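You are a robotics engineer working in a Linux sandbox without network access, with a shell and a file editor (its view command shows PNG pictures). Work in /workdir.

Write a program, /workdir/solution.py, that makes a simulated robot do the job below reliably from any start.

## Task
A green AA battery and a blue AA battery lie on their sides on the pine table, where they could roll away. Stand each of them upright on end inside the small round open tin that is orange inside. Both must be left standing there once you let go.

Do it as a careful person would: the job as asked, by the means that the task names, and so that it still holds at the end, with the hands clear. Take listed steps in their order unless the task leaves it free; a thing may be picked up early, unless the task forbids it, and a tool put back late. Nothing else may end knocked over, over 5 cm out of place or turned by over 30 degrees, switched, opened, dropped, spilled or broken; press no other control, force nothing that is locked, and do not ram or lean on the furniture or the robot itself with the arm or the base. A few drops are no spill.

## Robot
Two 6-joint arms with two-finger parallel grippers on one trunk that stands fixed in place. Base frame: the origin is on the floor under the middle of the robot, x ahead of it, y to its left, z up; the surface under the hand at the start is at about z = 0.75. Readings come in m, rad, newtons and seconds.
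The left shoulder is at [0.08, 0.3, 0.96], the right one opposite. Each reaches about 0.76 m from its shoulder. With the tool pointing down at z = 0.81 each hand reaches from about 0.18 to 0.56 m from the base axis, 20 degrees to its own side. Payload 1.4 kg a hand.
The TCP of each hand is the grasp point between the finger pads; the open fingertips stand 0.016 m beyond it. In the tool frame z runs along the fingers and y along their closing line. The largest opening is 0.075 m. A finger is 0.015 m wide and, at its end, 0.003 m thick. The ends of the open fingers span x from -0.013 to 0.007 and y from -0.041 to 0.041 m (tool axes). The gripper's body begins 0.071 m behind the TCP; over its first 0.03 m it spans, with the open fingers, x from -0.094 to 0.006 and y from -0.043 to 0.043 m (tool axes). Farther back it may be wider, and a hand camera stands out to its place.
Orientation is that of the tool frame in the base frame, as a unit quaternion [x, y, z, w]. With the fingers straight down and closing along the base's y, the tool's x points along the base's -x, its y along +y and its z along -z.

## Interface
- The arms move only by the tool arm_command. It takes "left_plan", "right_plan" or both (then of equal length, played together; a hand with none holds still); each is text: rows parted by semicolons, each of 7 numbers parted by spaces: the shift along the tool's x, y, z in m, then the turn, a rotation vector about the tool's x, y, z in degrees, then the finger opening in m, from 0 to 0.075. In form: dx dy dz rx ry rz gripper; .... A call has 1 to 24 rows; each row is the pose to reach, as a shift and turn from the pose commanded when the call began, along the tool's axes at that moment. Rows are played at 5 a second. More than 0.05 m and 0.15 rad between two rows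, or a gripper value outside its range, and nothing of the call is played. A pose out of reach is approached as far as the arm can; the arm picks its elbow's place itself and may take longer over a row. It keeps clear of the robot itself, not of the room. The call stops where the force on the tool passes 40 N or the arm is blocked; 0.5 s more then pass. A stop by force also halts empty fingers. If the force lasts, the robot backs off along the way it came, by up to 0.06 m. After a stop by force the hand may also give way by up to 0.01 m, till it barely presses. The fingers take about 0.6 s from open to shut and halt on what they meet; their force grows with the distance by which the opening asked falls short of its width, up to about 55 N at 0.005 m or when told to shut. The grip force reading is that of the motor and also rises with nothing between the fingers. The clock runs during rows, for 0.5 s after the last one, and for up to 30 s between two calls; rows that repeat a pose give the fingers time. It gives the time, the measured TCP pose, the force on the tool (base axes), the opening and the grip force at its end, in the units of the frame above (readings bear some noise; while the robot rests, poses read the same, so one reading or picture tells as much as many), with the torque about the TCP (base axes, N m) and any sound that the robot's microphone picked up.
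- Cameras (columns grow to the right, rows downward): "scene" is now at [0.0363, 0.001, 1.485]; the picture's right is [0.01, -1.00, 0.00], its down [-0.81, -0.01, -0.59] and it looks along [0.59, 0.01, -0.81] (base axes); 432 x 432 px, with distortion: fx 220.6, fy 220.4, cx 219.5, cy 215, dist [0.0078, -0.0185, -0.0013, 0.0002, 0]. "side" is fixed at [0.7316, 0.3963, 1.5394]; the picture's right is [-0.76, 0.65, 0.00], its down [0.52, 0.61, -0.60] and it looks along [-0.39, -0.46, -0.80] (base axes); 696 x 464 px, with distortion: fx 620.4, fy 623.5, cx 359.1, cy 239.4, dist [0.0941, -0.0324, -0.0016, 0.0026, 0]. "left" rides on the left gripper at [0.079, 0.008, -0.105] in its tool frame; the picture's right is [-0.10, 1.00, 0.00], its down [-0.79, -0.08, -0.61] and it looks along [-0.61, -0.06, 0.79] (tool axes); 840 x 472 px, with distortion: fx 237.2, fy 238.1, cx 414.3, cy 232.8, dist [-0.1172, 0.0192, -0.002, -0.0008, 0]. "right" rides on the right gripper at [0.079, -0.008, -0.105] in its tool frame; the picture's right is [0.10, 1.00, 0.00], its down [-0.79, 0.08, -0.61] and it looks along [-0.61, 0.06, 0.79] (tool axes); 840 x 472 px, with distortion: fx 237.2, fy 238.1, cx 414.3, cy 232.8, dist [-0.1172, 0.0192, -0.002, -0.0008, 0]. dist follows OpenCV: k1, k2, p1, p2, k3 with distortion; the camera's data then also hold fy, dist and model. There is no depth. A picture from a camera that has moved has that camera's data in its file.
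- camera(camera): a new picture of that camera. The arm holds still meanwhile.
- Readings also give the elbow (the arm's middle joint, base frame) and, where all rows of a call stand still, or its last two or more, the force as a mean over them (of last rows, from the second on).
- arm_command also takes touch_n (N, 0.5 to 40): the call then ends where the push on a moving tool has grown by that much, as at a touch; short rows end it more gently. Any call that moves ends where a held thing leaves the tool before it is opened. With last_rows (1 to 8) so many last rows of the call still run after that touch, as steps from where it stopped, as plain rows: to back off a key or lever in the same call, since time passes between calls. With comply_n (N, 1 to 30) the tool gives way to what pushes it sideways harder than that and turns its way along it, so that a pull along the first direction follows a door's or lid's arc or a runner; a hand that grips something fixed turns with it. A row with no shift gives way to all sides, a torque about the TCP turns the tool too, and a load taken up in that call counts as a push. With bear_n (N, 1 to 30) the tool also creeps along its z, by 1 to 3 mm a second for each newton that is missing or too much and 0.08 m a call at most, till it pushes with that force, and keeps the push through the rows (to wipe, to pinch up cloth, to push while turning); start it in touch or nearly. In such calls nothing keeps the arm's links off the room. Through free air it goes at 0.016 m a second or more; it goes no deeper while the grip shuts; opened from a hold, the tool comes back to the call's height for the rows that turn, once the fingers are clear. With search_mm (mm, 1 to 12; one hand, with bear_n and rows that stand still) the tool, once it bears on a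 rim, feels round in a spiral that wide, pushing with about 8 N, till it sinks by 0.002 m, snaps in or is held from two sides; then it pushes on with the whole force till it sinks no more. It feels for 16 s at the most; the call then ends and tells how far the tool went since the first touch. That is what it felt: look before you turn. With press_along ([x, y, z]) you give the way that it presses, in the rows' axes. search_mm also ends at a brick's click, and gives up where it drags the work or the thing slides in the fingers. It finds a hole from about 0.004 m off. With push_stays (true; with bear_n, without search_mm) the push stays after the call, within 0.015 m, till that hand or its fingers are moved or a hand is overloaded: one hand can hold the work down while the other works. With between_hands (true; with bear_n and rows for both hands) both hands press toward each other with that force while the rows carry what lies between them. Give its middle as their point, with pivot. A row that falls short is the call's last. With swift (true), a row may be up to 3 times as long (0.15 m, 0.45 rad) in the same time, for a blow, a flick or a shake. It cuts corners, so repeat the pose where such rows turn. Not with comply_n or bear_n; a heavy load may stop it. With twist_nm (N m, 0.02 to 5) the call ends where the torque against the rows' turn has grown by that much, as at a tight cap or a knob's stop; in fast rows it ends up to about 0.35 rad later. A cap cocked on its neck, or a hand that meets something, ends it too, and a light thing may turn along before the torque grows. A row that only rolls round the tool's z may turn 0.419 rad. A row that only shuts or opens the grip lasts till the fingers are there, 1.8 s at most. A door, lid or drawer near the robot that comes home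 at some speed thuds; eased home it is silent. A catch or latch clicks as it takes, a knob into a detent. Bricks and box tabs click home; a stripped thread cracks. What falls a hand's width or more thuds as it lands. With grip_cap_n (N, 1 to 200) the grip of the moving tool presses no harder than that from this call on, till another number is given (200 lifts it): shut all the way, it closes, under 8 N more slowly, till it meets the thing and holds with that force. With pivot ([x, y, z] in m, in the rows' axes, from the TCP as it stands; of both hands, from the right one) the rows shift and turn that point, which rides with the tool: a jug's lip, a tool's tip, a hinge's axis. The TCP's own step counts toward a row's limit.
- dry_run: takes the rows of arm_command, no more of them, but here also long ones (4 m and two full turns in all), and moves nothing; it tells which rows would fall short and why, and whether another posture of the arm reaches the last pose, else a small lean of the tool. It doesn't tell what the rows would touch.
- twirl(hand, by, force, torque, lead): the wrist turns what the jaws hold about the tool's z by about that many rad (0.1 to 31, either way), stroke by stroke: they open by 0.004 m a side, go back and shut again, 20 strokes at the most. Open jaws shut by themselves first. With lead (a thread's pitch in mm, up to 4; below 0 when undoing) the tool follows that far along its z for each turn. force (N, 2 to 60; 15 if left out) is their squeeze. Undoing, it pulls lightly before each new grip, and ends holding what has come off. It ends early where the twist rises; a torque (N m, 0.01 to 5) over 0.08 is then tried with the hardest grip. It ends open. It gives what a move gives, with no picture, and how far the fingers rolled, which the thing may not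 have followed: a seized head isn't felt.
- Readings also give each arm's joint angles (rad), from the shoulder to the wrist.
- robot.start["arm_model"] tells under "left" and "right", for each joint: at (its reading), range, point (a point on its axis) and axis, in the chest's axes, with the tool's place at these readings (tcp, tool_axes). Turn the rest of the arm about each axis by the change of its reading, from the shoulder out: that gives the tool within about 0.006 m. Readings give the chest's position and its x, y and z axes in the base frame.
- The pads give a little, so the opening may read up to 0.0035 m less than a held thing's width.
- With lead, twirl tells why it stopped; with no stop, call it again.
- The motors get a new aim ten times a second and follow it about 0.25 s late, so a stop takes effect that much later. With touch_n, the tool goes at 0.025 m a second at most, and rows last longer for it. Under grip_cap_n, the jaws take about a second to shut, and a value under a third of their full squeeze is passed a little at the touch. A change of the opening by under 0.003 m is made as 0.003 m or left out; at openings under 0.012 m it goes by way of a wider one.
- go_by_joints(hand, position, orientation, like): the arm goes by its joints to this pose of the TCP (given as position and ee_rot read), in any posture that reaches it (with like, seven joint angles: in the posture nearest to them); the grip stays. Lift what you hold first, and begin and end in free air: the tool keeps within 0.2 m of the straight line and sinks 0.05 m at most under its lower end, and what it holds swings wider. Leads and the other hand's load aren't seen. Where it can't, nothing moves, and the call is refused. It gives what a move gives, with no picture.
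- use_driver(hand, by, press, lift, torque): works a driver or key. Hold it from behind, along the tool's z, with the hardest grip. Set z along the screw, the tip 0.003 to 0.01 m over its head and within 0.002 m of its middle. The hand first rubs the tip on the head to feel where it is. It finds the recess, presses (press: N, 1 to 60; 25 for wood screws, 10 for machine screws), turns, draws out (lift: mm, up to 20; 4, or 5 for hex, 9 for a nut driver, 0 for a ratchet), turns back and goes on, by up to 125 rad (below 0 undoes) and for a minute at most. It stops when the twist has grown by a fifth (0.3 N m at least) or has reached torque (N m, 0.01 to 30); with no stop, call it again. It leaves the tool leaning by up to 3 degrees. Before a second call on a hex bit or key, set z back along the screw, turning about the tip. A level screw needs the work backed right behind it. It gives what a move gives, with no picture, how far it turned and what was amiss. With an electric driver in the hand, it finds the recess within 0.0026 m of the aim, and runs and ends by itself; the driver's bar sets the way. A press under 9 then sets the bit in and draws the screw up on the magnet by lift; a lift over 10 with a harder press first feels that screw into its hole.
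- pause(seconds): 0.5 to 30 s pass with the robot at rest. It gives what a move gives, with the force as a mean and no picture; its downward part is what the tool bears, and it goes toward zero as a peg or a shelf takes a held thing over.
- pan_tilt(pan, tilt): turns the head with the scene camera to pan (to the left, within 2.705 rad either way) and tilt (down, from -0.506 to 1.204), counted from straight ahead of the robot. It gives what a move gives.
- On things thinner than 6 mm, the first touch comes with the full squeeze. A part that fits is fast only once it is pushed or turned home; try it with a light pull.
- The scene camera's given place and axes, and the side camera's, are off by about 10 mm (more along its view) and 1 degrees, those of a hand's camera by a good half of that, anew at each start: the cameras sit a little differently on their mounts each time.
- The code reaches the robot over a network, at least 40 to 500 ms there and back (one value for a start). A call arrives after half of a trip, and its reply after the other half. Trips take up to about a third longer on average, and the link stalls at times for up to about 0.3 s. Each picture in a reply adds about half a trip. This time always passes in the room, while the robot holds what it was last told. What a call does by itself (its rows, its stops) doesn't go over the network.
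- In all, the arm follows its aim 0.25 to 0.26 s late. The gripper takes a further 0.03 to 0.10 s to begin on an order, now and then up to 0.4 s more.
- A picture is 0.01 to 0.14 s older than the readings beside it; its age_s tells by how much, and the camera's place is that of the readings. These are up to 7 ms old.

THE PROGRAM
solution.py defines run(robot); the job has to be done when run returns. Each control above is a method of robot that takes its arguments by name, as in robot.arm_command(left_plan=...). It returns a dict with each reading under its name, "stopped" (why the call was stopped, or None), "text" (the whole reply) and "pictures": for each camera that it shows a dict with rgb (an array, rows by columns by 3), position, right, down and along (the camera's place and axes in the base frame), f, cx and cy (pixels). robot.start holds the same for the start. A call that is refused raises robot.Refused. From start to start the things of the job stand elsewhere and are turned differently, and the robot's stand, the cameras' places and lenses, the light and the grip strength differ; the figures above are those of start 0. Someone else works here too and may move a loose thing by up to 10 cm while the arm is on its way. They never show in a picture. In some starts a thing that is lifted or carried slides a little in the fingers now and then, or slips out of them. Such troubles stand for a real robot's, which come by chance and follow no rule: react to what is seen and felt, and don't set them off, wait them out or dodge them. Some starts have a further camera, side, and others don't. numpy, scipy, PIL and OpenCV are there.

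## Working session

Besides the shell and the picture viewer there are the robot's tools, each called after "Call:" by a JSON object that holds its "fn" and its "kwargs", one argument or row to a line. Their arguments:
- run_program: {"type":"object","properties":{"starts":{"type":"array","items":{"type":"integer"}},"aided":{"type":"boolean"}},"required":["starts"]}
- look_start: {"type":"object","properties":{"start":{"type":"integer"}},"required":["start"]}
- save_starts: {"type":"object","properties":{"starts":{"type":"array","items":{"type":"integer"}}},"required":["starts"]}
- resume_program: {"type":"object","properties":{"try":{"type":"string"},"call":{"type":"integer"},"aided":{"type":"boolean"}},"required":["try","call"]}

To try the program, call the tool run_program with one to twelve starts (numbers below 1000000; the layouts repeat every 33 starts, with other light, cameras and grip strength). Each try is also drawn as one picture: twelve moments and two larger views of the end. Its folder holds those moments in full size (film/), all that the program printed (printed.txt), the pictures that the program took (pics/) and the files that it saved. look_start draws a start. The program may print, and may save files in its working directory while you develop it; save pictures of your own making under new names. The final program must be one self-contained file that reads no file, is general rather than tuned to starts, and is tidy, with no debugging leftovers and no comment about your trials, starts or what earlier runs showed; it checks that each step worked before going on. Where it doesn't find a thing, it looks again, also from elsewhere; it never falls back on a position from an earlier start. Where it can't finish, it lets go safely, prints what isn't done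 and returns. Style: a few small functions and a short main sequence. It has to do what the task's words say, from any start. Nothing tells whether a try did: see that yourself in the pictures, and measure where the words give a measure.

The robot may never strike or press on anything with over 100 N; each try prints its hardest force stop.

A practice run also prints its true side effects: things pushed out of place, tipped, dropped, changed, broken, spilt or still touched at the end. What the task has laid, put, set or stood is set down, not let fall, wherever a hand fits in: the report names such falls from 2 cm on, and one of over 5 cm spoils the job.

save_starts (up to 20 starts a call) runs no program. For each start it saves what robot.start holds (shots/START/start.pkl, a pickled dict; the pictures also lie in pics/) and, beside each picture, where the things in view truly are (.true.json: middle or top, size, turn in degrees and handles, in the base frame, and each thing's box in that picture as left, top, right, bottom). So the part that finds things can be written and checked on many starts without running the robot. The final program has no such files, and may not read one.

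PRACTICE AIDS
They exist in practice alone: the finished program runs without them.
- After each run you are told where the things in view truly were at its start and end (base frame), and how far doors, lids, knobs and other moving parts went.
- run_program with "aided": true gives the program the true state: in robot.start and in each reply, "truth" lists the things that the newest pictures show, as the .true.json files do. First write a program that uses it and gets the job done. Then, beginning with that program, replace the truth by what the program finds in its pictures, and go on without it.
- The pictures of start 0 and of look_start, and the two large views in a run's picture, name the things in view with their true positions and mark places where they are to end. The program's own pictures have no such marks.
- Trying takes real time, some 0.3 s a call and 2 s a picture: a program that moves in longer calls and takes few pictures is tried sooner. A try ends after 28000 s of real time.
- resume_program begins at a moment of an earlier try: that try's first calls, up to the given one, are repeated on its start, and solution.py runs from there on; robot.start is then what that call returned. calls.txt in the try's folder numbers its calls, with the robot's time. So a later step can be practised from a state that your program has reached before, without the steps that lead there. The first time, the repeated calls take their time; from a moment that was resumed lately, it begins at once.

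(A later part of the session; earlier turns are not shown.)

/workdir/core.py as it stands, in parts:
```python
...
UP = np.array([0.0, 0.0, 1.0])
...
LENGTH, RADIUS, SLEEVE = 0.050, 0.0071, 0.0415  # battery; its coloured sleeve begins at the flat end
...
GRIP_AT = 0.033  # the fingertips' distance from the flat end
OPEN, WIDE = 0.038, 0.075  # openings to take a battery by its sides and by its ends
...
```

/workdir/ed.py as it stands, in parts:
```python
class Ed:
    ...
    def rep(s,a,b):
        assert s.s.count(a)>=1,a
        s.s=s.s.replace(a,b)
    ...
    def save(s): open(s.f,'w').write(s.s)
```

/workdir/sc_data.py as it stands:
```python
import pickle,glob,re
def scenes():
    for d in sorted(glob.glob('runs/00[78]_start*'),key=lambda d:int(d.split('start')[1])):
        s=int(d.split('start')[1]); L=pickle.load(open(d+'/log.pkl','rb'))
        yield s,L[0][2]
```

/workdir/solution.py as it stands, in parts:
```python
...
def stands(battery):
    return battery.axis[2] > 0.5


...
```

```bash
cd /workdir && sed -n 330,803p core.py
```

```text
    """One arm: its kinematics, its latest reading and the pose last commanded."""

    def __init__(self, robot, name):
        self.robot, self.name = robot, name
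        model, chest = robot.start["arm_model"][name], np.array(robot.start["chest position"])
        self.rest, self.range = np.array(model["at"]), np.array(model["range"])
        self.links = list(zip(np.array(model["point"]) + chest, np.array(model["axis"])))
        self.tool = np.array(model["tcp"]) + chest, np.array(model["tool_axes"]).T
        self.base = self.links[0][0] * [1, 1, 0]
        self.mount, self.mount_support = np.zeros(3), 0.55
        self.take(robot.start)
        self.aim, self.opening = (self.position, self.axes), min(self.width, WIDE)
        self.calibrate(View(robot.start, name))

    def take(self, reply):
        self.position = np.array(reply[self.name + "_position"])
        self.axes = Rotation.from_quat(reply[self.name + "_ee_rot"]).as_matrix()
        self.joints, self.width = np.array(reply[self.name + "_joint angles"]), reply[self.name + "_width"]
        if reply["stopped"]:
            self.aim = self.position, self.axes
            raise Setback(reply["stopped"])

    def forward(self, joints):
        """The tool's position and axes, and their Jacobian."""
        spin, shift, frames = np.eye(3), np.zeros(3), []
        for (point, axis), angle in zip(self.links, joints - self.rest):
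            frames.append((spin @ point + shift, spin @ axis))
            step = cv2.Rodrigues(axis * angle)[0]
            spin, shift = spin @ step, shift + spin @ (point - step @ point)
        position, (points, axes) = spin @ self.tool[0] + shift, np.swapaxes(frames, 0, 1)
        return position, spin @ self.tool[1], np.hstack([np.cross(axes, position - points), axes]).T

    def solve(self, position, axes, margin=0.1, loose=False):
        """Joint angles for a pose, off the limits and with a bent elbow; `loose` lets the axes give way."""
        low, high = self.range.T + np.outer([margin, -margin], np.ptp(self.range, axis=1) > 0)
        low[3] = 0.55 + 2 * margin
        weight = np.repeat([1, 0.03 if loose else 0.2], 3)
        joints = self.rest
        for _ in range(30):
            at, spin, jacobian = self.forward(joints)
            error = weight * np.r_[position - at, Rotation.from_matrix(axes @ spin.T).as_rotvec()]
            if np.linalg.norm(error) < 3e-4:
                return joints
            push = jacobian.T @ (weight * error)
            jacobian = weight[:, None] * jacobian * ~((joints <= low) & (push < 0) | (joints >= high) & (push > 0))
            step = jacobian.T @ np.linalg.solve(jacobian @ jacobian.T + 1e-4 * np.eye(6), error)
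            joints = np.clip(joints + step / max(1, 2 * np.abs(step).max()), low, high)
        return joints if loose else None

    def reaches(self, position, axes, margin=0.1):
        """Whether the arm can take this pose and come down on it."""
        return all(self.solve(position + lift * UP, axes, margin) is not None for lift in (0.04, 0.0))

    def go(self, goal):
        """Go by the joints, in pieces short enough to keep to the straight line between the angles."""
        pieces = int(np.abs(goal - self.joints).max() / 1.2) + 1
        for joints in np.linspace(self.joints, goal, pieces + 1)[1:]:
            position, axes, _ = self.forward(joints)
            reply = self.robot.go_by_joints(hand=self.name, position=position.tolist(), like=joints.tolist(),
                                            orientation=Rotation.from_matrix(axes).as_quat().tolist())
            self.aim = position, axes
            self.take(reply)

    def move(self, position, axes, opening=None, stride=0.02, wait=0):
        """Command a straight move."""
        self.opening = self.opening if opening is None else opening
        shift = (position - self.aim[0]) @ self.aim[1]
        twist = Rotation.from_matrix(self.aim[1].T @ axes).as_rotvec(degrees=True)
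        count = min(int(max(np.linalg.norm(shift) / stride, np.linalg.norm(twist) / 5)) + 1, 24 - wait)
        parts = np.minimum(np.arange(1, count + wait + 1) / count, 1)
        rows = [" ".join(f"{v:.5f}" for v in (*part * shift, *part * twist, self.opening)) for part in parts]
        reply = self.robot.arm_command(**{self.name + "_plan": ";".join(rows)})
        self.aim = position, axes
        self.take(reply)

    def shift(self, by, **how):
        self.move(self.aim[0] + by, self.aim[1], **how)

    def trim(self, position, axes, **how):
        """Move so that the reading comes to this pose, allowing for how the soft joints trail."""
        self.move(self.aim[0] + position - self.position, axes @ self.axes.T @ self.aim[1], **how)

    def set_fingers(self, opening, wait=0):
        self.move(*self.aim, opening=opening, wait=wait)

    def sink(self, goal, below, patience):
        """Go down on `goal` in small steps, till so many of them fail or the hand is this far below it."""
        heights = [self.position[2]] * patience
        while (rest := heights[-1] - goal[2] + below) > 0:
            free = heights[-2] - heights[-1] > 0.002
            self.shift(0.5 * free * (goal - self.position) * [1, 1, 0] - min(0.004, rest + 0.001) * UP)
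            heights.append(self.position[2])
            under_way = heights[0] - heights[-1] > 0.003 or len(heights) > patience + 5
            if under_way and heights[-1 - patience] - heights[-1] < 0.0025:
                return

    def back_off(self):
        """Rise clear of the table and the tins."""
        if self.position[2] < 0.93:
            above = self.solve(self.position + 0.055 * UP, self.aim[1], margin=0.02, loose=True)
            self.move(*self.forward(above)[:2], stride=0.012)

    def tips(self):
        return self.position + self.axes @ TIPS

    def holds(self):
        return self.opening == 0 and self.width > 0.008

    def calibrate(self, view):
        """Tell from the open fingers' edges how the camera sits on its mount; keep the best fit."""
        finger = np.vstack([strokes(FINGER_INSIDE, 14), strokes(FINGER_OUTSIDE, 9)]) + [0, self.width / 2, 0]
        both = np.vstack([finger, (finger * [1, -1, 1])[:, ::-1]])
        x, good = fit_outline(view, np.log(view.rgb[..., 0] + 15),
                              lambda x: self.position + (both + x) @ self.axes.T, np.full(3, 0.005), 21, [np.zeros(3)])
        log("mount", x, good.mean(), draw=(view, self.position + (both + x) @ self.axes.T, good))
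        if good.mean() > self.mount_support:
            self.mount, self.mount_support = -x, good.mean()

    def look(self):
        view = View(self.robot.camera(camera=self.name), self.name)
        if self.mount_support < 0.85 and self.opening >= OPEN:
            self.calibrate(view)
        view.eye = view.eye + self.axes @ self.mount
        return view

    def clearance(self, scene, joints):
        """How far the hand and its load are from other things at these joint angles."""
        position, axes, _ = self.forward(joints)
        load = min(scene.clearance(position[None])[0], position[2] - TABLE + 0.015) - 0.035
        return min(scene.hand_clearance(position, axes, self.width), load)

    def raised(self, joints, scene=None, room=np.inf):
        """The lowest posture straight above these joint angles that has this much room; at most the highest."""
        position, axes, _ = self.forward(joints)
        for height in np.arange(position[2] + 0.02, 1.0, 0.02):
            if scene and self.clearance(scene, joints) > room:
                break
            joints = self.solve(np.r_[position[:2], height], axes, loose=True)
        return joints

    def travel(self, scene, goal):
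        """Go to the joint angles `goal`, as low as the things on the table allow."""
        line = np.linspace(self.joints, goal, int(np.abs(goal - self.joints).max() / 0.8) + 2)
        for room in (0.028, 0.05, 0.08, 0.12, np.inf):
            stops = [self.raised(joints, scene, room) for joints in line]
            if all(self.clearance(scene, q) > 0.022 for a, b in zip(stops, stops[1:]) for q in np.linspace(a, b, 9)):
                break
        log("travel", self.name, room)
        for before, stop in zip([line[0]] + stops, stops + [goal]):
            if np.abs(stop - before).max() > 0.01:
                self.go(stop)

    def park(self):
        """Fold the arm away to its own side, out of the head's view and of the other arm's way."""
        outward = heading(np.sign(self.base[1]) * np.radians(70))
        goal = self.solve(self.base + 0.22 * outward + 0.99 * UP, tool_axes(outward, 0), loose=True)
        if np.abs(goal - self.joints).max() > 0.15:
            self.back_off()
            self.go(self.raised(self.joints))
            self.go(goal)


# ---------------------------------------------------------------- planning

def grip_pose(battery, grip):
    """The tool's pose with the fingertips at either side of the battery; on the table if it lies."""
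    between = battery.centre + grip.along * battery.axis
    if battery.stands():
        axes = tool_axes(heading(bearing(battery.centre - grip.arm.base) + np.radians(grip.roll)), 90 - grip.lean)
        return between - axes @ TIPS, axes
    ahead = heading(bearing(battery.axis) + np.radians(grip.yaw))
    roll = turn(np.radians(grip.roll) * ahead)
    axes = roll @ tool_axes(ahead, -grip.lean)
    position = between - axes @ TIPS
    gap = sole(position, axes, grip.opening()) - (battery.centre[2] - RADIUS)
    return position - gap / roll[2, 2] * roll[:, 2], axes


def can_grip(scene, battery, grip, margin=0.1, room=ROOM):
    position, axes = grip_pose(battery, grip)
    return scene.hand_clearance(position, axes, grip.opening(), room) > 0 and grip.arm.reaches(position, axes, margin)


def standing_axes(scene, grip, slot):
    """The tool's axes that hold the battery upright over its slot; None if the arm can't reach it."""
    for swing in (0, 15, -15, 30, -30):
        upright = Battery(slot + (TIN_FLOOR + LENGTH / 2) * UP, UP)
        position, axes = grip_pose(upright, grip._replace(roll=swing))
        camera = position + axes @ CAMERA_BALL[:3]
        if scene.clearance(camera[None])[0] > CAMERA_BALL[3] + 0.008 and grip.arm.reaches(position, axes):
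            return axes
    return None


def upending_grip(scene, arms, battery, slot, **reserve):
    """A grip from which the battery can be stood in the tin, or None."""
    slants = ((25, 0), (20, 0), (25, 8), (25, -8))
    if battery.stands():
        slants = itertools.product((45, 55, 70), (0, 25, -25, 50, -50))
    for slant, arm in itertools.product(slants, arms):
        grip = Grip(arm, *slant)
        if can_grip(scene, battery, grip, **reserve) and standing_axes(scene, grip, slot) is not None:
            return grip
    return None


def moving_grips(scene, arms, battery):
    """Grips by which the battery might be laid anew, the roomiest and plainest first."""
    def cost(grip):
        squeeze = max(-scene.hand_clearance(*grip_pose(battery, grip), grip.opening(), ROOM), 0)
        return abs(grip.lean - 15) + 3 * abs(grip.roll) + 3e3 * abs(grip.along) + 2e3 * grip.opening() + 1e4 * squeeze

    if battery.stands():
        return [Grip(arm, 45, roll) for roll in (0, 25, -25, 50, -50) for arm in arms]
    leans = (30, 15, 0, -15, -28, -38)
    return sorted((Grip(*choice) for choice in itertools.chain(
        itertools.product(arms, leans, (0, 10, -10, 20, -20, 30, -30), (0, 180), (0, 0.013, -0.013)),
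        itertools.product(arms, leans, [0], (90, -90), [0]))), key=cost)


def plan(scene, arms, battery, slot):
    """How to grip the battery, and how to lay it anew first (None where that is not needed)."""
    arms = sorted(arms, key=lambda arm: np.linalg.norm(battery.centre - arm.base))
    grip = upending_grip(scene, arms, battery, slot)
    if grip:
        return grip, None
    places = []
    for arm, spot, angle in itertools.product(arms, scene.spots, (-105, -85, -60, -30, 0, 30, 60, 85, 105)):
        if 0.24 < np.linalg.norm((spot - arm.base)[:2]) < 0.32 + 0.002 * abs(angle):
            places.append((arm, Battery(spot, heading(bearing(spot - arm.base) + np.radians(angle)))))
    places.sort(key=lambda p: np.linalg.norm(p[1].centre - battery.centre) - 0.02 * p[1].axis @ battery.axis)
    for grip in moving_grips(scene, arms, battery):
        if can_grip(scene, battery, grip, room=0):
            for next_arm, place in places[:300]:
                if (can_grip(scene, place, grip._replace(roll=0), room=0.03)
                        and upending_grip(scene, [next_arm], place, slot, margin=0.18, room=0.03)):
                    return grip, place
    raise Setback("the battery is out of reach")


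# ---------------------------------------------------------------- steps

def follow(arm, colour, battery, rise, drift):
    """Look at the battery again; it must be within `drift` of where it was. One seen end on stays as it was."""
    view = arm.look()
    seen = find_near(view, colour, battery, rise)
    log("seen", seen, unit(view.eye - battery.centre) @ battery.axis)
    if seen.score > SURE and np.linalg.norm(seen.centre - battery.centre) < drift:
        return seen
    if drift < FAR and abs(unit(view.eye - battery.centre) @ battery.axis) > 0.8:
        return battery
    raise Setback(f"the {colour} battery is not where it was")


def close_in(scene, colour, planned, grip):
    """Bring the open fingers round the battery, by sight.

    Returns None once they are there, or how the battery lies if the grip does not suit that."""
    arm, battery = grip.arm, planned
    position, axes = grip_pose(battery, grip)
    slope = UP + 0.2 * unit((battery.centre - scene.lid) * [1, 1, 0])
    arm.set_fingers(grip.opening())
    arm.travel(scene, arm.raised(arm.solve(position + 0.065 * slope, axes, loose=True), scene, 0.015))
    for lift, drift in ((0.045, FAR), (0.025, NEAR), (0.012, NEAR)):
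        battery = follow(arm, colour, battery, 0.005, drift)
        position, axes = grip_pose(battery, grip)
        if battery.axis @ planned.axis < 0.9:
            return battery._replace(centre=planned.centre)
        if not arm.reaches(position, axes, margin=0.02):
            return battery.at_height(planned.centre[2])
        arm.trim(position + lift * slope, axes)
    for tolerance in (0.004, 0.006, np.inf):
        arm.sink(position, 0.002 if battery.stands() else 0.025, patience=3)
        if not battery.stands():
            battery = battery.at_height(sole(arm.position, arm.axes, arm.width) + RADIUS)
        battery = follow(arm, colour, battery, 0.002, NEAR)
        position, axes = grip_pose(battery, grip)
        if battery.axis @ planned.axis < 0.9:
            return battery._replace(centre=planned.centre)
        if np.linalg.norm((position - arm.position)[:2]) < tolerance:
            return None
        arm.move(np.r_[position[:2], arm.position[2] + 0.016], arm.aim[1])


def lift(grip, colour):
    """Shut the fingers on the battery and raise it."""
    arm = grip.arm
    arm.set_fingers(0.0)
    if abs(arm.width + 0.001 - (LENGTH if grip.opening() == WIDE else 2 * RADIUS)) > 0.004:
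        arm.set_fingers(grip.opening())
        raise Setback(f"the fingers missed the {colour} battery")
    arm.move(arm.position + 0.045 * UP, arm.aim[1])
    if not arm.holds():
        raise Setback(f"the {colour} battery slipped out")


def let_go(arm):
    held = arm.width
    arm.set_fingers(min(held + 0.007, WIDE), wait=2)
    arm.set_fingers(min(held + 0.018, WIDE))


def lay(scene, grip, place):
    """Put the held battery down on the table."""
    arm = grip.arm
    position, axes = grip_pose(place, grip._replace(roll=0))
    arm.travel(scene, arm.solve(position + 0.045 * UP, axes, loose=True))
    arm.move(position + 0.025 * UP, axes)
    arm.trim(position + 0.014 * UP, axes)
    arm.sink(position, 0.025, patience=2)
    let_go(arm)
    arm.back_off()


def face_tin(scene, grip, slot):
    """Bring the hand before the tin, pitched so as to hold a battery upright."""
    axes = standing_axes(scene, grip, slot)
    ahead = unit(axes[:, 2] * [1, 1, 0])
    grip.arm.travel(scene, grip.arm.solve(slot + 0.11 * UP - 0.07 * ahead, axes, loose=True))


def line_up(scene, colour, grip, slot):
    """Bring the held battery upright over its slot, by sight.

    Returns the tool's position that will set it on the tin's floor, and where the tin is."""
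    arm, tin = grip.arm, scene.tin
    back = 0.7 * UP - unit(arm.axes[:, 2] * [1, 1, 0])
    for _ in range(9):
        view = arm.look()
        battery, fit = find_held(view, colour, grip), fit_tin(view, tin, tin + scene.lid - scene.tin)
        if not arm.holds() or battery.score < 0.2:
            raise Setback(f"the {colour} battery is not seen in the fingers")
        if fit is None:
            arm.shift(0.012 * back)
            continue
        floor, up = fit
        tin, tilt = floor - TIN_FLOOR * up, np.cross(battery.axis, up)
        axes, foot = turn(tilt) @ arm.axes, turn(tilt) @ (battery.centre - LENGTH / 2 * battery.axis - arm.position)
        position = floor + turn(np.cross(UP, up)) @ (slot - scene.tin) - foot
        height, off = (arm.position - position) @ up, np.linalg.norm(np.cross(arm.position - position, up))
        log("over", np.degrees(tilt), height, position + height * up - arm.position, battery.score, foot @ axes)
        if not arm.reaches(position, axes, margin=0.0):
            raise Setback(f"the tin is out of reach as the {colour} battery is held")
        if off < 0.005 and np.linalg.norm(tilt) < np.radians(4) and height < HOVER + 0.02:
            arm.trim(position + 0.012 * up, axes, stride=0.006)
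            return position, tin
        arm.trim(position + HOVER * up + min(off / 4, 0.015) * back, axes)
    raise Setback(f"the {colour} battery could not be lined up with the tin")


def stand(scene, colour, grip, slot):
    """Carry the held battery to its slot, set it down upright and draw back. Returns where the tin is."""
    arm = grip.arm
    face_tin(scene, grip, slot)
    position, tin = line_up(scene, colour, grip, slot)
    arm.sink(position + 0.0015 * UP, 0.0, patience=2)
    log("set", position - arm.position, look=arm)
    if arm.position[2] > position[2] + 0.008:
        raise Setback(f"the {colour} battery did not come down on the tin's floor")
    let_go(arm)
    ahead = unit(arm.axes[:, 2] * [1, 1, 0])
    arm.move(arm.position + 0.03 * UP - 0.006 * ahead, arm.aim[1], stride=0.008)
    arm.shift(0.02 * UP - 0.06 * ahead)
    return tin


def seen_standing(scene, arm, tin):
    """The colours of the batteries that the hand's camera sees standing in the tin."""
    view = arm.look()
    floor, up = fit_tin(view, tin, tin + scene.lid - scene.tin) or (tin + TIN_FLOOR * UP, UP)
    guess, seen = Battery(floor + LENGTH / 2 * up, up), set()
    for colour in COLOURS:
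        tint, white = view.shades(colour)
        battery = fit_battery(view, (tint, white), guess, np.diag([0.012, 0.012, 0.002]))
        over_rim = sample(tint, view.pixels(battery.centre + np.linspace(0.002 * up, 0.013 * up, 9))).mean()
        log("upright", colour, battery.score, over_rim, battery.centre - guess.centre)
        if battery.score > 0.5 and over_rim > 0.25 and np.linalg.norm(battery.centre - guess.centre) < TIN_RADIUS:
            seen.add(colour)
    return seen


def transfer(scene, arms, colour, battery, slot):
    """Bring one battery from the table into the tin. Returns the colours then seen standing."""
    for _ in range(5):
        grip, place = plan(scene, arms, battery, slot)
        log("plan", grip.arm.name, grip[1:], place)
        for arm in arms:
            if arm is not grip.arm:
                arm.park()
        elsewhere = close_in(scene, colour, battery, grip)
        if elsewhere:
            grip.arm.back_off()
            battery = elsewhere
            continue
        try:
            lift(grip, colour)
            if not place:
                return seen_standing(scene, grip.arm, stand(scene, colour, grip, slot))
            lay(scene, grip, place)
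            battery = place
        finally:
            if grip.arm.holds():
                grip.arm.back_off()
                lay(scene, grip, battery)
    raise Setback(f"the {colour} battery does not stay put")


def look_round(scene, arms, colour):
    """Look into the tin and over the table with each hand's camera.

    Returns the colours seen standing in the tin, and the battery if it is found elsewhere."""
    standing = set()
    for arm in arms:
        arm.set_fingers(WIDE)
        grip = Grip(arm, 30)
        if standing_axes(scene, grip, scene.tin) is not None:
            face_tin(scene, grip, scene.tin)
            standing |= seen_standing(scene, arm, scene.tin)
        if colour in standing:
            break
        ahead = heading(bearing(scene.tin - arm.base) / 2)
        arm.travel(scene, arm.solve(arm.base + 0.3 * ahead + 0.95 * UP, tool_axes(ahead, 0), loose=True))
        view = arm.look()
        scene.balance(view)
        battery = scene.find_battery(view, colour, may_stand=True)
        if battery:
            return standing, battery
        arm.park()
    return standing, None


def attempt(robot, arms, colour, standing, count):
    """One go at a battery, from a fresh look at the scene. Returns the colours then seen standing."""
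    for arm in arms:
        arm.park()
    scene = Scene(robot, tilt=(1.0, 0.9, 1.1)[count % 3])
    battery = scene.find_battery(scene.view, colour, may_stand=count % 2)
    if battery is None:
        seen, battery = look_round(scene, arms, colour)
        standing = standing | seen
    if colour in standing:
        return standing
    if battery is None:
        raise Setback(f"the {colour} battery is not in view")
    slot = scene.tin + (-SLOT if standing else SLOT) * unit(scene.tin * [1, 1, 0])
    return transfer(scene, arms, colour, battery, slot)


def clear_away(robot, arm):
    """Set down whatever the hand still holds, and park the arm."""
    try:
        if arm.holds():
            arm.sink(arm.position, arm.position[2] - TABLE, patience=2)
            let_go(arm)
        arm.park()
    except (Setback, robot.Refused) as why:
        print(f"The {arm.name} arm could not be parked: {why}")


def run(robot):
    arms = [Arm(robot, "left"), Arm(robot, "right")]
    standing, tries = set(), dict.fromkeys(COLOURS, 0)
    while waiting := [colour for colour in COLOURS if colour not in standing and tries[colour] < TRIES]:
        colour = waiting[0]
        try:
            standing = attempt(robot, arms, colour, standing, tries[colour])
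        except (Setback, robot.Refused) as why:
            print(f"Setback: {why}")
        tries[colour] += 1
        for arm in arms:
            clear_away(robot, arm)
    for colour in COLOURS:
        print(f"The {colour} battery stands in the tin." if colour in standing else
              f"Not done: the {colour} battery is not seen standing in the tin.")
```

```bash
cd /workdir && cat dev.py mk.sh ed.py t_near.py t_plan.py tr.sh
```

```text
# ======== development wrapper
import pickle, time
np.set_printoptions(precision=4, suppress=True, linewidth=200)
_N = [0]; _PICS = []
_F = open("trace.txt", "w"); _print = print
def _tr(*a): _print(*a, file=_F); _F.flush()
def print(*a): _tr("PRINT", *a); _print(*a)
def log(tag, *a, draw=None, image=None, look=None):
    _tr(tag, *[np.round(x, 4) if isinstance(x, float) else x for x in a])
    if look is not None: look.look()
    if draw is not None:
        view, S, good = draw; uv = np.clip(view.pixels(S).mean(1), -2000, 2000)
        x0, y0 = np.maximum(uv.min(0) - 25, 0).astype(int); x1, y1 = (uv.max(0) + 25).astype(int)
        crop = view.rgb[y0:y1, x0:x1, ::-1]
        if crop.size:
            im = cv2.resize((255 * (crop / 255) ** .7).astype(np.uint8), None, fx=2, fy=2, interpolation=cv2.INTER_CUBIC)
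            for p, g in zip(uv, good): cv2.circle(im, tuple(((p - [x0, y0] + .5) * 2).astype(int).tolist()), 1, (255, 255, 0) if g else (255, 0, 255), -1)
            cv2.imwrite(f"d{_N[0]:03d}_{tag}.png", im)
    if image is not None: cv2.imwrite(f"d{_N[0]:03d}_{tag}.png", (image * 255).astype(np.uint8)[::-1, ::-1])
class _Proxy:
    def __init__(s, robot): s._r = robot; s.start = robot.start; s.Refused = robot.Refused
    def __getattr__(s, name):
        def call(**kw):
            _N[0] += 1; r = getattr(s._r, name)(**kw)
            if name == "camera":
                T = [t for t in r.get("truth", [])]
                _PICS.append((_N[0], kw["camera"], r["pictures"][kw["camera"]], T, dict(_STATE)))
                _tr(f"  #{_N[0]} pic {kw['camera']}", *[f"[{t['centre']} y{t['yaw']} t{t['tilt']}]" for t in T if "batt" in t["name"]])
            return r
        return call
_STATE = {}
_take = Arm.take
def _take2(s, reply):
    try: _take(s, reply)
    finally:
        _STATE[s.name] = (s.position, s.axes, s.width, s.mount)
        if hasattr(s, "aim"):
            _tr(f"  #{_N[0]} {s.name[0]} t{reply['t']} {s.position} lag {np.round((s.position - s.aim[0]) * 1e3, 1)} {np.round(Rotation.from_matrix(s.axes @ s.aim[1].T).as_rotvec(degrees=True), 1)} F{reply[s.name + '_wrist_force']} w{s.width}", reply["stopped"] or "",
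                  *[l for l in reply["text"].split("\n") if "sound" in l or "short" in l or "heard" in l or "reach" in l])
Arm.take = _take2
_run = run
def run(robot):
    try: _run(_Proxy(robot))
    finally: pickle.dump(_PICS, open("log.pkl", "wb"))
cat core.py dev.py > solution.py
class Ed:
    def __init__(s,f='core.py'): s.f=f; s.s=open(f).read()
    def rep(s,a,b):
        assert s.s.count(a)>=1,a
        s.s=s.s.replace(a,b)
    def between(s,a,b,new):
        i=s.s.index(a); j=s.s.index(b,i) if b else len(s.s); s.s=s.s[:i]+new+s.s[j:]
    def save(s): open(s.f,'w').write(s.s)
import pickle,time,sys
exec(open('core.py').read())
from multiprocessing import Pool
def log(*a,**k): pass
class Fake:
    def __init__(s,st,p): s.start=st; s.p=p
    def camera(s,camera): return {'pictures':{camera:s.p}}
    def pan_tilt(s,**k): pass
from sc_data import scenes
S=dict(scenes())
def one(a):
    s,gap=a; R=Fake(pickle.load(open(f'shots/{s}/start.pkl','rb')),S[s]); sc=Scene(R,1); arms=[Arm(R,'left'),Arm(R,'right')]; out=[]
    for b in (90,130,180,230,270):
        row=[]
        for rel in (0,45,80,90,100,135,180,270):
            rad=heading(np.radians(b)); ax=heading(np.radians(b+rel)); c=sc.lid*[1,1,0]+rad*(LID_RADIUS+RADIUS*abs(np.sin(np.radians(rel)))+.025*abs(np.cos(np.radians(rel)))+gap)+.757*UP
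            t=time.time()
            try: g,pl=plan(sc,arms,Battery(c,ax),sc.tin); row.append('%s%d/%d/%d/%d c%.0f'%(g.arm.name[0],g.lean,g.roll,g.yaw,g.along*1e3,1e3*sc.hand_clearance(*grip_pose(Battery(c,ax),g),g.opening())))
            except Setback: row.append('--')
            if time.time()-t>5: row[-1]+='(%.0fs)'%(time.time()-t)
        out.append(f'{s} gap {gap} b{b}: '+' | '.join(row))
    return '\n'.join(out)
cv2.setNumThreads(1)
with Pool() as p: print('\n'.join(p.map(one,[(9,0),(9,.015),(3,0),(17,0)],1)))
import pickle,time,sys
exec(open('core.py').read())
from kin import truth
def log(*a,image=None,**k):
    global IM
    if image is not None: IM=image
class Fake:
    def __init__(s,st,p): s.start=st; s.p=p
    def camera(s,camera): return {'pictures':{camera:s.p}}
    def pan_tilt(s,**k): pass
np.set_printoptions(precision=3,suppress=True)
ims=[]
from sc_data import scenes
for s,p in scenes():
    st=pickle.load(open(f'shots/{s}/start.pkl','rb')); R=Fake(st,p); T=truth(s)
    try: sc=Scene(R,1)
    except Setback as e: print(s,e); continue
    ims.append((IM*255).astype(np.uint8)[::-1,::-1,None].repeat(3,2))
    tin=[t['centre'] for t in T if t['name']=='round pick tin'][0]
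    o=f'{s} tin err {np.round((sc.tin-tin)[:2]*1e3)} off {np.round((sc.lid-sc.tin)[:2]*1e3)} wall {np.degrees(bearing(sc.back)):.0f} {sc.wall-sc.back@tin:.2f} n{len(sc.spots)}'
    arms=[Arm(R,'left'),Arm(R,'right')]
    B=sorted([t for t in T if 'batt' in t['name']],key=lambda t:-t['centre'][1])
    for c,t,sg in zip(COLOURS,B,(1,-1)):
        b=sc.find_battery(sc.view,c,False); tb=Battery(np.array(t['centre']),heading(np.radians(t['yaw'])))
        o+=f' | {c[0]} '+('None' if b is None else f'{np.linalg.norm(b.centre-tb.centre)*1e3:.0f}mm {np.degrees(np.arccos(np.clip(b.axis@tb.axis,-1,1))):.0f}d')
        if len(sys.argv)>1:
            t0=time.time()
            if sys.argv[1]=='up': tb=Battery(tb.centre*[1,1,0]+.775*UP,UP)
            try: g,pl=plan(sc,arms,tb,sc.tin+sg*SLOT*unit(sc.tin*[1,1,0])); o+=f' {g.arm.name[0]}{g[1:]} '+('' if pl is None else f'mv{np.linalg.norm(pl.centre-tb.centre):.2f}')
            except Setback as e: o+=' UNREACH'
            o+=f' {time.time()-t0:.1f}s'
    print(o)
from vis import tile
tile(ims,6,'v/a.png')
# tr.sh run pattern before after
grep -E -B$3 -A$4 "$2" runs/$1/trace.txt | sed -E 's/Battery\(centre=array//; s/axis=array//; s/, trust=np.float64//; s/ +/ /g' | cut -c1-165
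```

```bash
cd /workdir && cat > e2.py <<'EOF'
from ed import Ed
e=Ed()
e.rep('''    def on_both_fingers(balls, opening):
''','''    def stands(self):
        return self.axis[2] > 0.5

    def at_height(self, height):
        return self._replace(centre=np.r_[self.centre[:2], height])


class Grip(NamedTuple):
    """A way to take a battery; angles in degrees."""
    arm: "Arm"
    lean: float
    roll: float = 0
    yaw: float = 0  # 0 with the camera over the flat end, 180 over the plus end, 90 with the fingers on the ends
    along: float = GRIP_AT - LENGTH / 2  # from the battery's middle

    def opening(self):
        return WIDE if self.yaw % 180 else OPEN


class Setback(Exception):
    """A step did not work; the scene has to be looked at anew."""


# ---------------------------------------------------------------- geometry

def unit(v):
    return v / np.linalg.norm(v, axis=-1, keepdims=True)


def turn(vector):
    return Rotation.from_rotvec(vector).as_matrix()


def heading(angle):
    return np.array([np.cos(angle), np.sin(angle), 0.0])


def bearing(v):
    return np.arctan2(v[1], v[0])


def tool_axes(ahead, pitch):
    """Tool pointing down, its camera looking along `ahead`, then pitched forward by `pitch` degrees."""
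    side = np.cross(UP, ahead)
    return turn(-np.radians(pitch) * side) @ np.column_stack([-ahead, side, -UP])


def on_both_fingers(balls, opening):
''')
e.save()
EOF
python3 e2.py && python3 -m pyflakes core.py 2>/dev/null | grep -v "'log'"; grep -nE "[^.]stands\(|[^.]at_height\(|grip\.way|AJAR|HAND_BALLS|CORNERS|namedtuple" core.py; export OMP_NUM_THREADS=1; time python3 t_near.py
```

```text
50:    def stands(self):
53:    def at_height(self, height):
139:    def at_height(self, uv, height):
9 gap 0 b90: l25/0/0/8 c13 | l-38/-10/180/13 c10 | -- | l30/0/-90/0 c6 | l30/0/-90/0 c4 | l0/-10/180/-13 c10 | l30/0/180/0 c13 | l30/0/90/0 c6
9 gap 0 b130: l-38/0/180/0 c13 | l-38/-10/180/13 c10 | l30/0/-90/0 c4 | l-38/0/90/0 c1 | -- | l15/0/180/-13 c13 | l-38/0/0/0 c13 | l-38/0/-90/0 c1
9 gap 0 b180: l-38/0/180/0 c13 | l15/0/0/13 c13 | -- | l-38/0/90/0 c1 | -- | r15/-30/180/0 c7 | l-38/0/0/0 c13 | l-38/0/-90/0 c1
9 gap 0 b230: l25/0/0/8 c13 | l15/10/0/13 c13 | l30/0/-90/0 c4 | l30/0/-90/0 c6 | l30/0/-90/0 c4 | l-38/10/0/-13 c10 | l30/0/180/0 c13 | l30/0/90/0 c6
9 gap 0 b270: r-38/-10/180/0 c13 | r15/30/0/13 c13 | -- | -- | -- | l15/0/180/-13 c13 | r-38/-10/0/0 c13 | --
9 gap 0.015 b90: l25/0/0/8 c13 | l-38/-10/180/0 c13 | l15/0/-90/0 c9 | l30/0/-90/0 c13 | l15/0/-90/0 c12 | l0/-10/180/0 c13 | l15/0/180/0 c13 | l30/0/90/0 c13
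9 gap 0.015 b130: l-28/0/180/0 c13 | l-38/-10/180/0 c13 | l30/0/-90/0 c13 | l-28/0/90/0 c13 | l15/-30/180/0 c10 | l15/0/180/0 c13 | l-28/0/0/0 c13 | l-28/0/-90/0 c13
9 gap 0.015 b180: l-28/0/180/0 c13 | l25/0/0/8 c13 | l15/30/0/0 c10 | l-28/0/90/0 c13 | l15/-30/180/0 c10 | r0/-20/180/0 c13 | l-28/0/0/0 c13 | l-28/0/-90/0 c13
9 gap 0.015 b230: l25/0/0/8 c13 | l15/10/0/0 c13 | l30/0/-90/0 c13 | l30/0/-90/0 c13 | l30/0/-90/0 c13 | l-38/10/0/0 c13 | l15/0/180/0 c12 | l30/0/90/0 c13
9 gap 0.015 b270: r-38/0/180/0 c13 | r0/20/0/0 c13 | r-38/0/90/0 c12 | r-15/30/0/0 c4 | r-28/30/0/0 c10 | l30/0/180/0 c13 | r-38/0/0/0 c13 | r-15/30/180/0 c4
3 gap 0 b90: l25/0/0/8 c13 | l-38/-10/180/13 c10 | l30/0/-90/0 c4 | l30/0/-90/0 c6 | -- | l0/-10/180/-13 c10 | l30/0/180/0 c13 | l30/0/90/0 c6
3 gap 0 b130: l-38/0/180/0 c13 | l-38/-10/180/13 c10 | -- | l-38/0/90/0 c1 | -- | l15/0/180/-13 c13 | l-38/0/0/0 c13 | l-38/0/-90/0 c1
3 gap 0 b180: r-38/0/180/0 c13 | l15/0/0/13 c13 | -- | r-38/0/90/0 c1 | -- | r15/0/180/-13 c13 | r-38/0/0/0 c13 | r-38/0/-90/0 c1
3 gap 0 b230: r-38/0/180/0 c13 | r15/0/0/13 c13 | -- | r-38/0/90/0 c1 | -- | r-38/10/0/-13 c10 | r-38/0/0/0 c13 | r-38/0/-90/0 c1
3 gap 0 b270: r25/0/0/8 c13 | r15/20/0/13 c13 | r30/0/-90/0 c4 | r30/0/-90/0 c6 | r30/0/-90/0 c4 | r-38/10/0/-13 c10 | r30/0/180/0 c13 | r30/0/90/0 c6
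17 gap 0 b90: l25/-8/0/8 c13 | r30/-30/0/13 c6 | -- | -- | -- | l0/-30/180/-13 c13 | l30/-10/180/0 c13 | --
17 gap 0 b130: l-38/0/180/0 c13 | l-38/-10/180/13 c10 | -- | l-38/0/90/0 c1 | -- | l15/0/180/-13 c13 | l-38/0/0/0 c13 | l-38/0/-90/0 c1
17 gap 0 b180: r-38/0/180/0 c13 | l15/20/0/13 c13 | -- | r-38/0/90/0 c1 | -- | r15/0/180/-13 c12 | r-38/0/0/0 c13 | r-38/0/-90/0 c1
17 gap 0 b230: r-38/0/180/0 c13 | r15/0/0/13 c13 | -- | r-38/0/90/0 c1 | -- | r-38/10/0/-13 c10 | r-38/0/0/0 c13 | r-38/0/-90/0 c1
17 gap 0 b270: r25/8/0/8 c13 | r0/30/0/13 c13 | r30/0/-90/0 c4 | -- | -- | r-38/10/0/-13 c10 | r30/10/180/0 c13 | --
real	0m17.666s
user	0m33.992s
sys	0m0.125s
```

```bash
cd /workdir && export OMP_NUM_THREADS=1; time python3 t_plan.py 1
```

```text
0 tin err [-9. -6.] off [20.  1.] wall 0 0.29 n287 | g 12mm 3d l(20, 0, 0, 0.008)  0.0s | b 8mm 2d r(15, 0, 180, 0) mv0.09 0.1s
1 tin err [ -6. -13.] off [16.  0.] wall -1 0.24 n304 | g 17mm 3d l(20, 0, 0, 0.008)  0.0s | b 11mm 1d r(25, 0, 0, 0.008)  0.0s
2 tin err [ 5. 12.] off [15.  3.] wall 0 0.25 n370 | g 10mm 5d l(25, 0, 0, 0.008)  0.0s | b 14mm 1d r(25, 0, 0, 0.008)  0.0s
3 tin err [-11.   1.] off [15. -1.] wall -0 0.31 n322 | g 11mm 3d l(0, 0, 0, 0) mv0.09 0.2s | b 13mm 179d r(-15, 0, 180, 0) mv0.06 0.2s
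4 tin err [17.  3.] off [18.  5.] wall 1 0.28 n345 | g 13mm 1d r(25, 0, 0, 0.008)  0.0s | b 13mm 1d r(25, 0, 0, 0.008)  0.0s
5 tin err [5. 1.] off [15.  4.] wall -1 0.26 n375 | g 7mm 3d l(25, 0, 0, 0.008)  0.0s | b 7mm 3d r(25, 0, 0, 0.008)  0.0s
6 tin err [10. 11.] off [15.  4.] wall 0 0.26 n389 | g 13mm 2d l(25, 0, 0, 0.008)  0.0s | b 19mm 2d r(-15, 0, 180, 0) mv0.08 0.2s
7 tin err [10.  6.] off [15. -3.] wall 0 0.26 n380 | g 10mm 2d l(25, -8, 0, 0.008)  0.0s | b 3mm 3d r(15, 0, 0, 0) mv0.07 0.2s
8 tin err [ -7. -29.] off [17. -3.] wall 0 0.25 n374 | g 33mm 1d l(-15, 0, 180, 0) mv0.05 0.2s | b 31mm 3d l(25, 0, 0, 0.008)  0.0s
9 tin err [-4. 11.] off [14.  1.] wall 1 0.24 n282 | g 11mm 1d l(0, 0, 0, 0) mv0.08 0.1s | b 17mm 0d r(-38, 0, 180, 0) mv0.07 0.3s
10 tin err [ 3. -0.] off [17.  4.] wall 0 0.25 n348 | g 3mm 2d l(0, 0, 180, 0) mv0.09 0.2s | b 9mm 0d r(25, 0, 0, 0.008)  0.0s
11 tin err [ 3. -3.] off [15.  3.] wall 0 0.43 n366 | g 2mm 10d l(-28, 0, 180, 0) mv0.08 0.2s | b 6mm 5d r(-15, 0, 180, 0) mv0.09 0.2s
12 tin err [19. -2.] off [14. 17.] wall 44 0.36 n277 | g 19mm 4d l(-15, 0, 180, 0) mv0.08 0.1s | b 15mm 0d r(-28, 0, 180, 0) mv0.06 0.3s
13 tin err [  2. -12.] off [18.  0.] wall -0 0.25 n334 | g 19mm 2d l(0, 0, 0, 0) mv0.06 0.2s | b 5mm 3d r(25, 0, 0, 0.008)  0.0s
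14 tin err [29. -8.] off [16.  3.] wall -0 0.29 n383 | g 28mm 2d l(-15, 0, 0, 0) mv0.05 0.2s | b 29mm 4d r(0, 0, 0, 0) mv0.05 0.2s
17 tin err [ 6. -6.] off [19.  2.] wall 0 0.26 n370 | g 6mm 9d l(-28, 0, 0, 0) mv0.08 0.2s | b 7mm 2d r(-28, 0, 0, 0) mv0.11 0.3s
18 tin err [ 1. -9.] off [ 6. 14.] wall 46 0.36 n324 | g 14mm 1d l(25, 0, 0, 0.008)  0.0s | b 7mm 2d r(-28, 0, 0, 0) mv0.50 0.5s
20 tin err [-14.  17.] off [10. 13.] wall 44 0.41 n325 | g 26mm 1d l(15, 0, 180, 0) mv0.14 0.1s | b 27mm 0d r(-28, 0, 180, 0) mv0.39 1.6s
21 tin err [20. 20.] off [14.  0.] wall 0 0.37 n402 | g 26mm 4d l(0, 0, 180, 0) mv0.07 0.2s | b 21mm 3d r(0, 0, 0, 0) mv0.06 0.2s
23 tin err [7. 1.] off [13.  1.] wall 0 0.26 n407 | g 7mm 3d r(-28, 0, 0, 0) mv0.08 0.2s | b 4mm 3d r(15, 0, 0, 0) mv0.07 0.1s
24 tin err [-3. 10.] off [10. 14.] wall 46 0.34 n244 | g 6mm 3d l(0, -10, 0, 0) mv0.09 0.1s | b 18mm 2d r(-28, 0, 180, 0) mv0.07 0.3s
25 tin err [4. 4.] off [16.  1.] wall -1 0.26 n359 | g 10mm 1d l(0, 0, 180, 0) mv0.07 0.2s | b 7mm 6d r(25, 0, 0, 0.008)  0.0s
27 tin err [ -3. -14.] off [15. -1.] wall 0 0.36 n372 | g 17mm 3d l(25, 0, 0, 0.008)  0.0s | b 16mm 3d r(15, 0, 180, 0) mv0.11 0.1s
31 tin err [-12.  16.] off [19. -1.] wall -0 0.28 n296 | g 24mm 3d l(0, 0, 0, 0) mv0.08 0.2s | b 25mm 1d r(25, 0, 0, 0.008)  0.0s
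real	0m18.119s
user	0m18.028s
sys	0m0.068s
```

```bash
cd /workdir && export OMP_NUM_THREADS=1; sed 's/core.py/core_015.py/' t_plan.py > t_plan15.py; python3 t_plan15.py 1 | cut -d'|' -f2- | paste <(printf '%s\n' 0 1 2 3 4 5 6 7 8 9 10 11 12 13 14 17 18 20 21 23 24 25 27 31) -; grep -n "def moving_grips" -A14 core_015.py; grep -n "^def plan" -A22 core_015.py; grep plan runs/014_start18/trace.txt runs/014_start20/trace.txt | cut -c1-200
```

```text
0	 g 12mm 3d l(20, 0, 1)  0.0s | b 8mm 2d r(15, 0, -1) mv0.09 0.0s
1	 g 17mm 3d l(20, 0, 1)  0.0s | b 11mm 1d r(25, 0, 1)  0.0s
2	 g 10mm 5d l(25, 0, 1)  0.0s | b 14mm 1d r(25, 0, 1)  0.0s
3	 g 11mm 3d l(0, 0, 1) mv0.09 0.1s | b 13mm 179d r(-15, 0, -1) mv0.06 0.2s
4	 g 13mm 1d r(25, 0, 1)  0.0s | b 13mm 1d r(25, 0, 1)  0.0s
5	 g 7mm 3d l(25, 0, 1)  0.0s | b 7mm 3d r(25, 0, 1)  0.0s
6	 g 13mm 2d l(25, 0, 1)  0.0s | b 19mm 2d r(-15, 0, -1) mv0.08 0.1s
7	 g 10mm 2d l(25, -8, 1)  0.0s | b 3mm 3d r(15, 0, 1) mv0.07 0.1s
8	 g 33mm 1d l(-15, 0, -1) mv0.05 0.2s | b 31mm 3d l(25, 0, 1)  0.0s
9	 g 11mm 1d l(0, 0, 1) mv0.08 0.0s | b 17mm 0d r(-38, 0, -1) mv0.07 0.2s
10	 g 3mm 2d l(0, 0, -1) mv0.09 0.1s | b 9mm 0d r(25, 0, 1)  0.0s
11	 g 2mm 10d l(-28, 0, -1) mv0.07 0.1s | b 6mm 5d r(-15, 0, -1) mv0.09 0.1s
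12	 g 19mm 4d l(-15, 0, -1) mv0.08 0.0s | b 15mm 0d r(-28, 0, -1) mv0.06 0.2s
13	 g 19mm 2d l(0, 0, 1) mv0.06 0.1s | b 5mm 3d r(25, 0, 1)  0.0s
14	 g 28mm 2d l(-15, 0, 1) mv0.05 0.2s | b 29mm 4d r(0, 0, 1) mv0.05 0.1s
17	 g 6mm 9d l(-28, 0, 1) mv0.08 0.1s | b 7mm 2d r(-28, 0, 1) mv0.11 0.2s
18	 g 14mm 1d l(25, 0, 1)  0.0s | b 7mm 2d r(-28, 0, 1) mv0.50 0.4s
20	 g 26mm 1d l(-28, 0, 1) mv0.14 0.0s | b 27mm 0d r(-28, 0, -1) mv0.39 1.5s
21	 g 26mm 4d l(0, 0, -1) mv0.07 0.1s | b 21mm 3d r(0, 0, 1) mv0.06 0.1s
23	 g 7mm 3d r(-15, 0, 1) mv0.08 0.1s | b 4mm 3d r(15, 0, 1) mv0.07 0.1s
24	 g 6mm 3d l(0, -10, 1) mv0.09 0.8s | b 18mm 2d r(-28, 0, -1) mv0.07 0.2s
25	 g 10mm 1d l(0, 0, -1) mv0.07 0.1s | b 7mm 6d r(25, 0, 1)  0.0s
27	 g 17mm 3d l(25, 0, 1)  0.0s | b 16mm 3d r(15, 0, -1) mv0.11 0.1s
31	 g 24mm 3d l(0, 0, 1) mv0.08 0.1s | b 25mm 1d r(25, 0, 1)  0.0s
555:def plan(scene, arms, battery, slot):
556-    """How to grip the battery, and how to lay it anew first (None where that is not needed)."""
557-    arms = sorted(arms, key=lambda arm: np.linalg.norm(battery.centre - arm.base))
558-    grip = upending_grip(scene, arms, battery, slot)
559-    if grip:
560-        return grip, None
561-    places = []
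562-    for arm, spot, angle in itertools.product(arms, scene.spots, (-105, -85, -60, -30, 0, 30, 60, 85, 105)):
563-        if 0.24 < np.linalg.norm((spot - arm.base)[:2]) < 0.32 + 0.002 * abs(angle):
564-            places.append((arm, Battery(spot, heading(bearing(spot - arm.base) + np.radians(angle)))))
565-    places.sort(key=lambda p: np.linalg.norm(p[1].centre - battery.centre) - 0.02 * p[1].axis @ battery.axis)
566-    leans, ways = ((45,), (1,)) if stands(battery) else ((15, 0, -15, -28, -38), (1, -1))
567-    slants = sorted(itertools.product(leans, (0, 10, -10, 20, -20)), key=lambda s: 3 * abs(s[1]) - s[0])
568-    for (lean, roll), arm, way in itertools.product(slants, arms, ways):
569-        grip = Grip(arm, lean, roll, way)
570-        if can_grip(scene, battery, grip):
571-            for next_arm, place in places[:300]:
572-                if (can_grip(scene, place, grip._replace(roll=0), room=0.03)
573-                        and upending_grip(scene, [next_arm], place, slot, margin=0.18, room=0.03)):
574-                    return grip, place
575-    raise Setback("the battery is out of reach")
576-
577-
runs/014_start18/trace.txt:plan left (25, 0, 1) None
runs/014_start18/trace.txt:plan right (-28, 0, 1) Battery(centre=array([0.36  , 0.15  , 0.7571]), axis=array([0.5235, 0.852 , 0.    ]), trust=0.0, score=0.0)
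runs/014_start18/trace.txt:plan left (25, 0, 1) None
runs/014_start20/trace.txt:plan left (0, 0, -1) Battery(centre=array([0.33  , 0.21  , 0.7571]), axis=array([0.7484, 0.6633, 0.    ]), trust=0.0, score=0.0)
runs/014_start20/trace.txt:plan left (0, -10, 1) Battery(centre=array([0.33  , 0.21  , 0.7571]), axis=array([0.7484, 0.6633, 0.    ]), trust=0.0, score=0.0)
runs/014_start20/trace.txt:plan left (25, 0, 1) None
runs/014_start20/trace.txt:plan right (-15, 0, -1) Battery(centre=array([0.3   , 0.15  , 0.7571]), axis=array([-0.0351, -0.9994,  0.    ]), trust=0.0, score=0.0)
runs/014_start20/trace.txt:plan left (25, 0, 1) None
```

```bash
cd /workdir && sh mk.sh && python3 -c "import ast;ast.parse(open('solution.py').read())"
```

```text
(no output)
```

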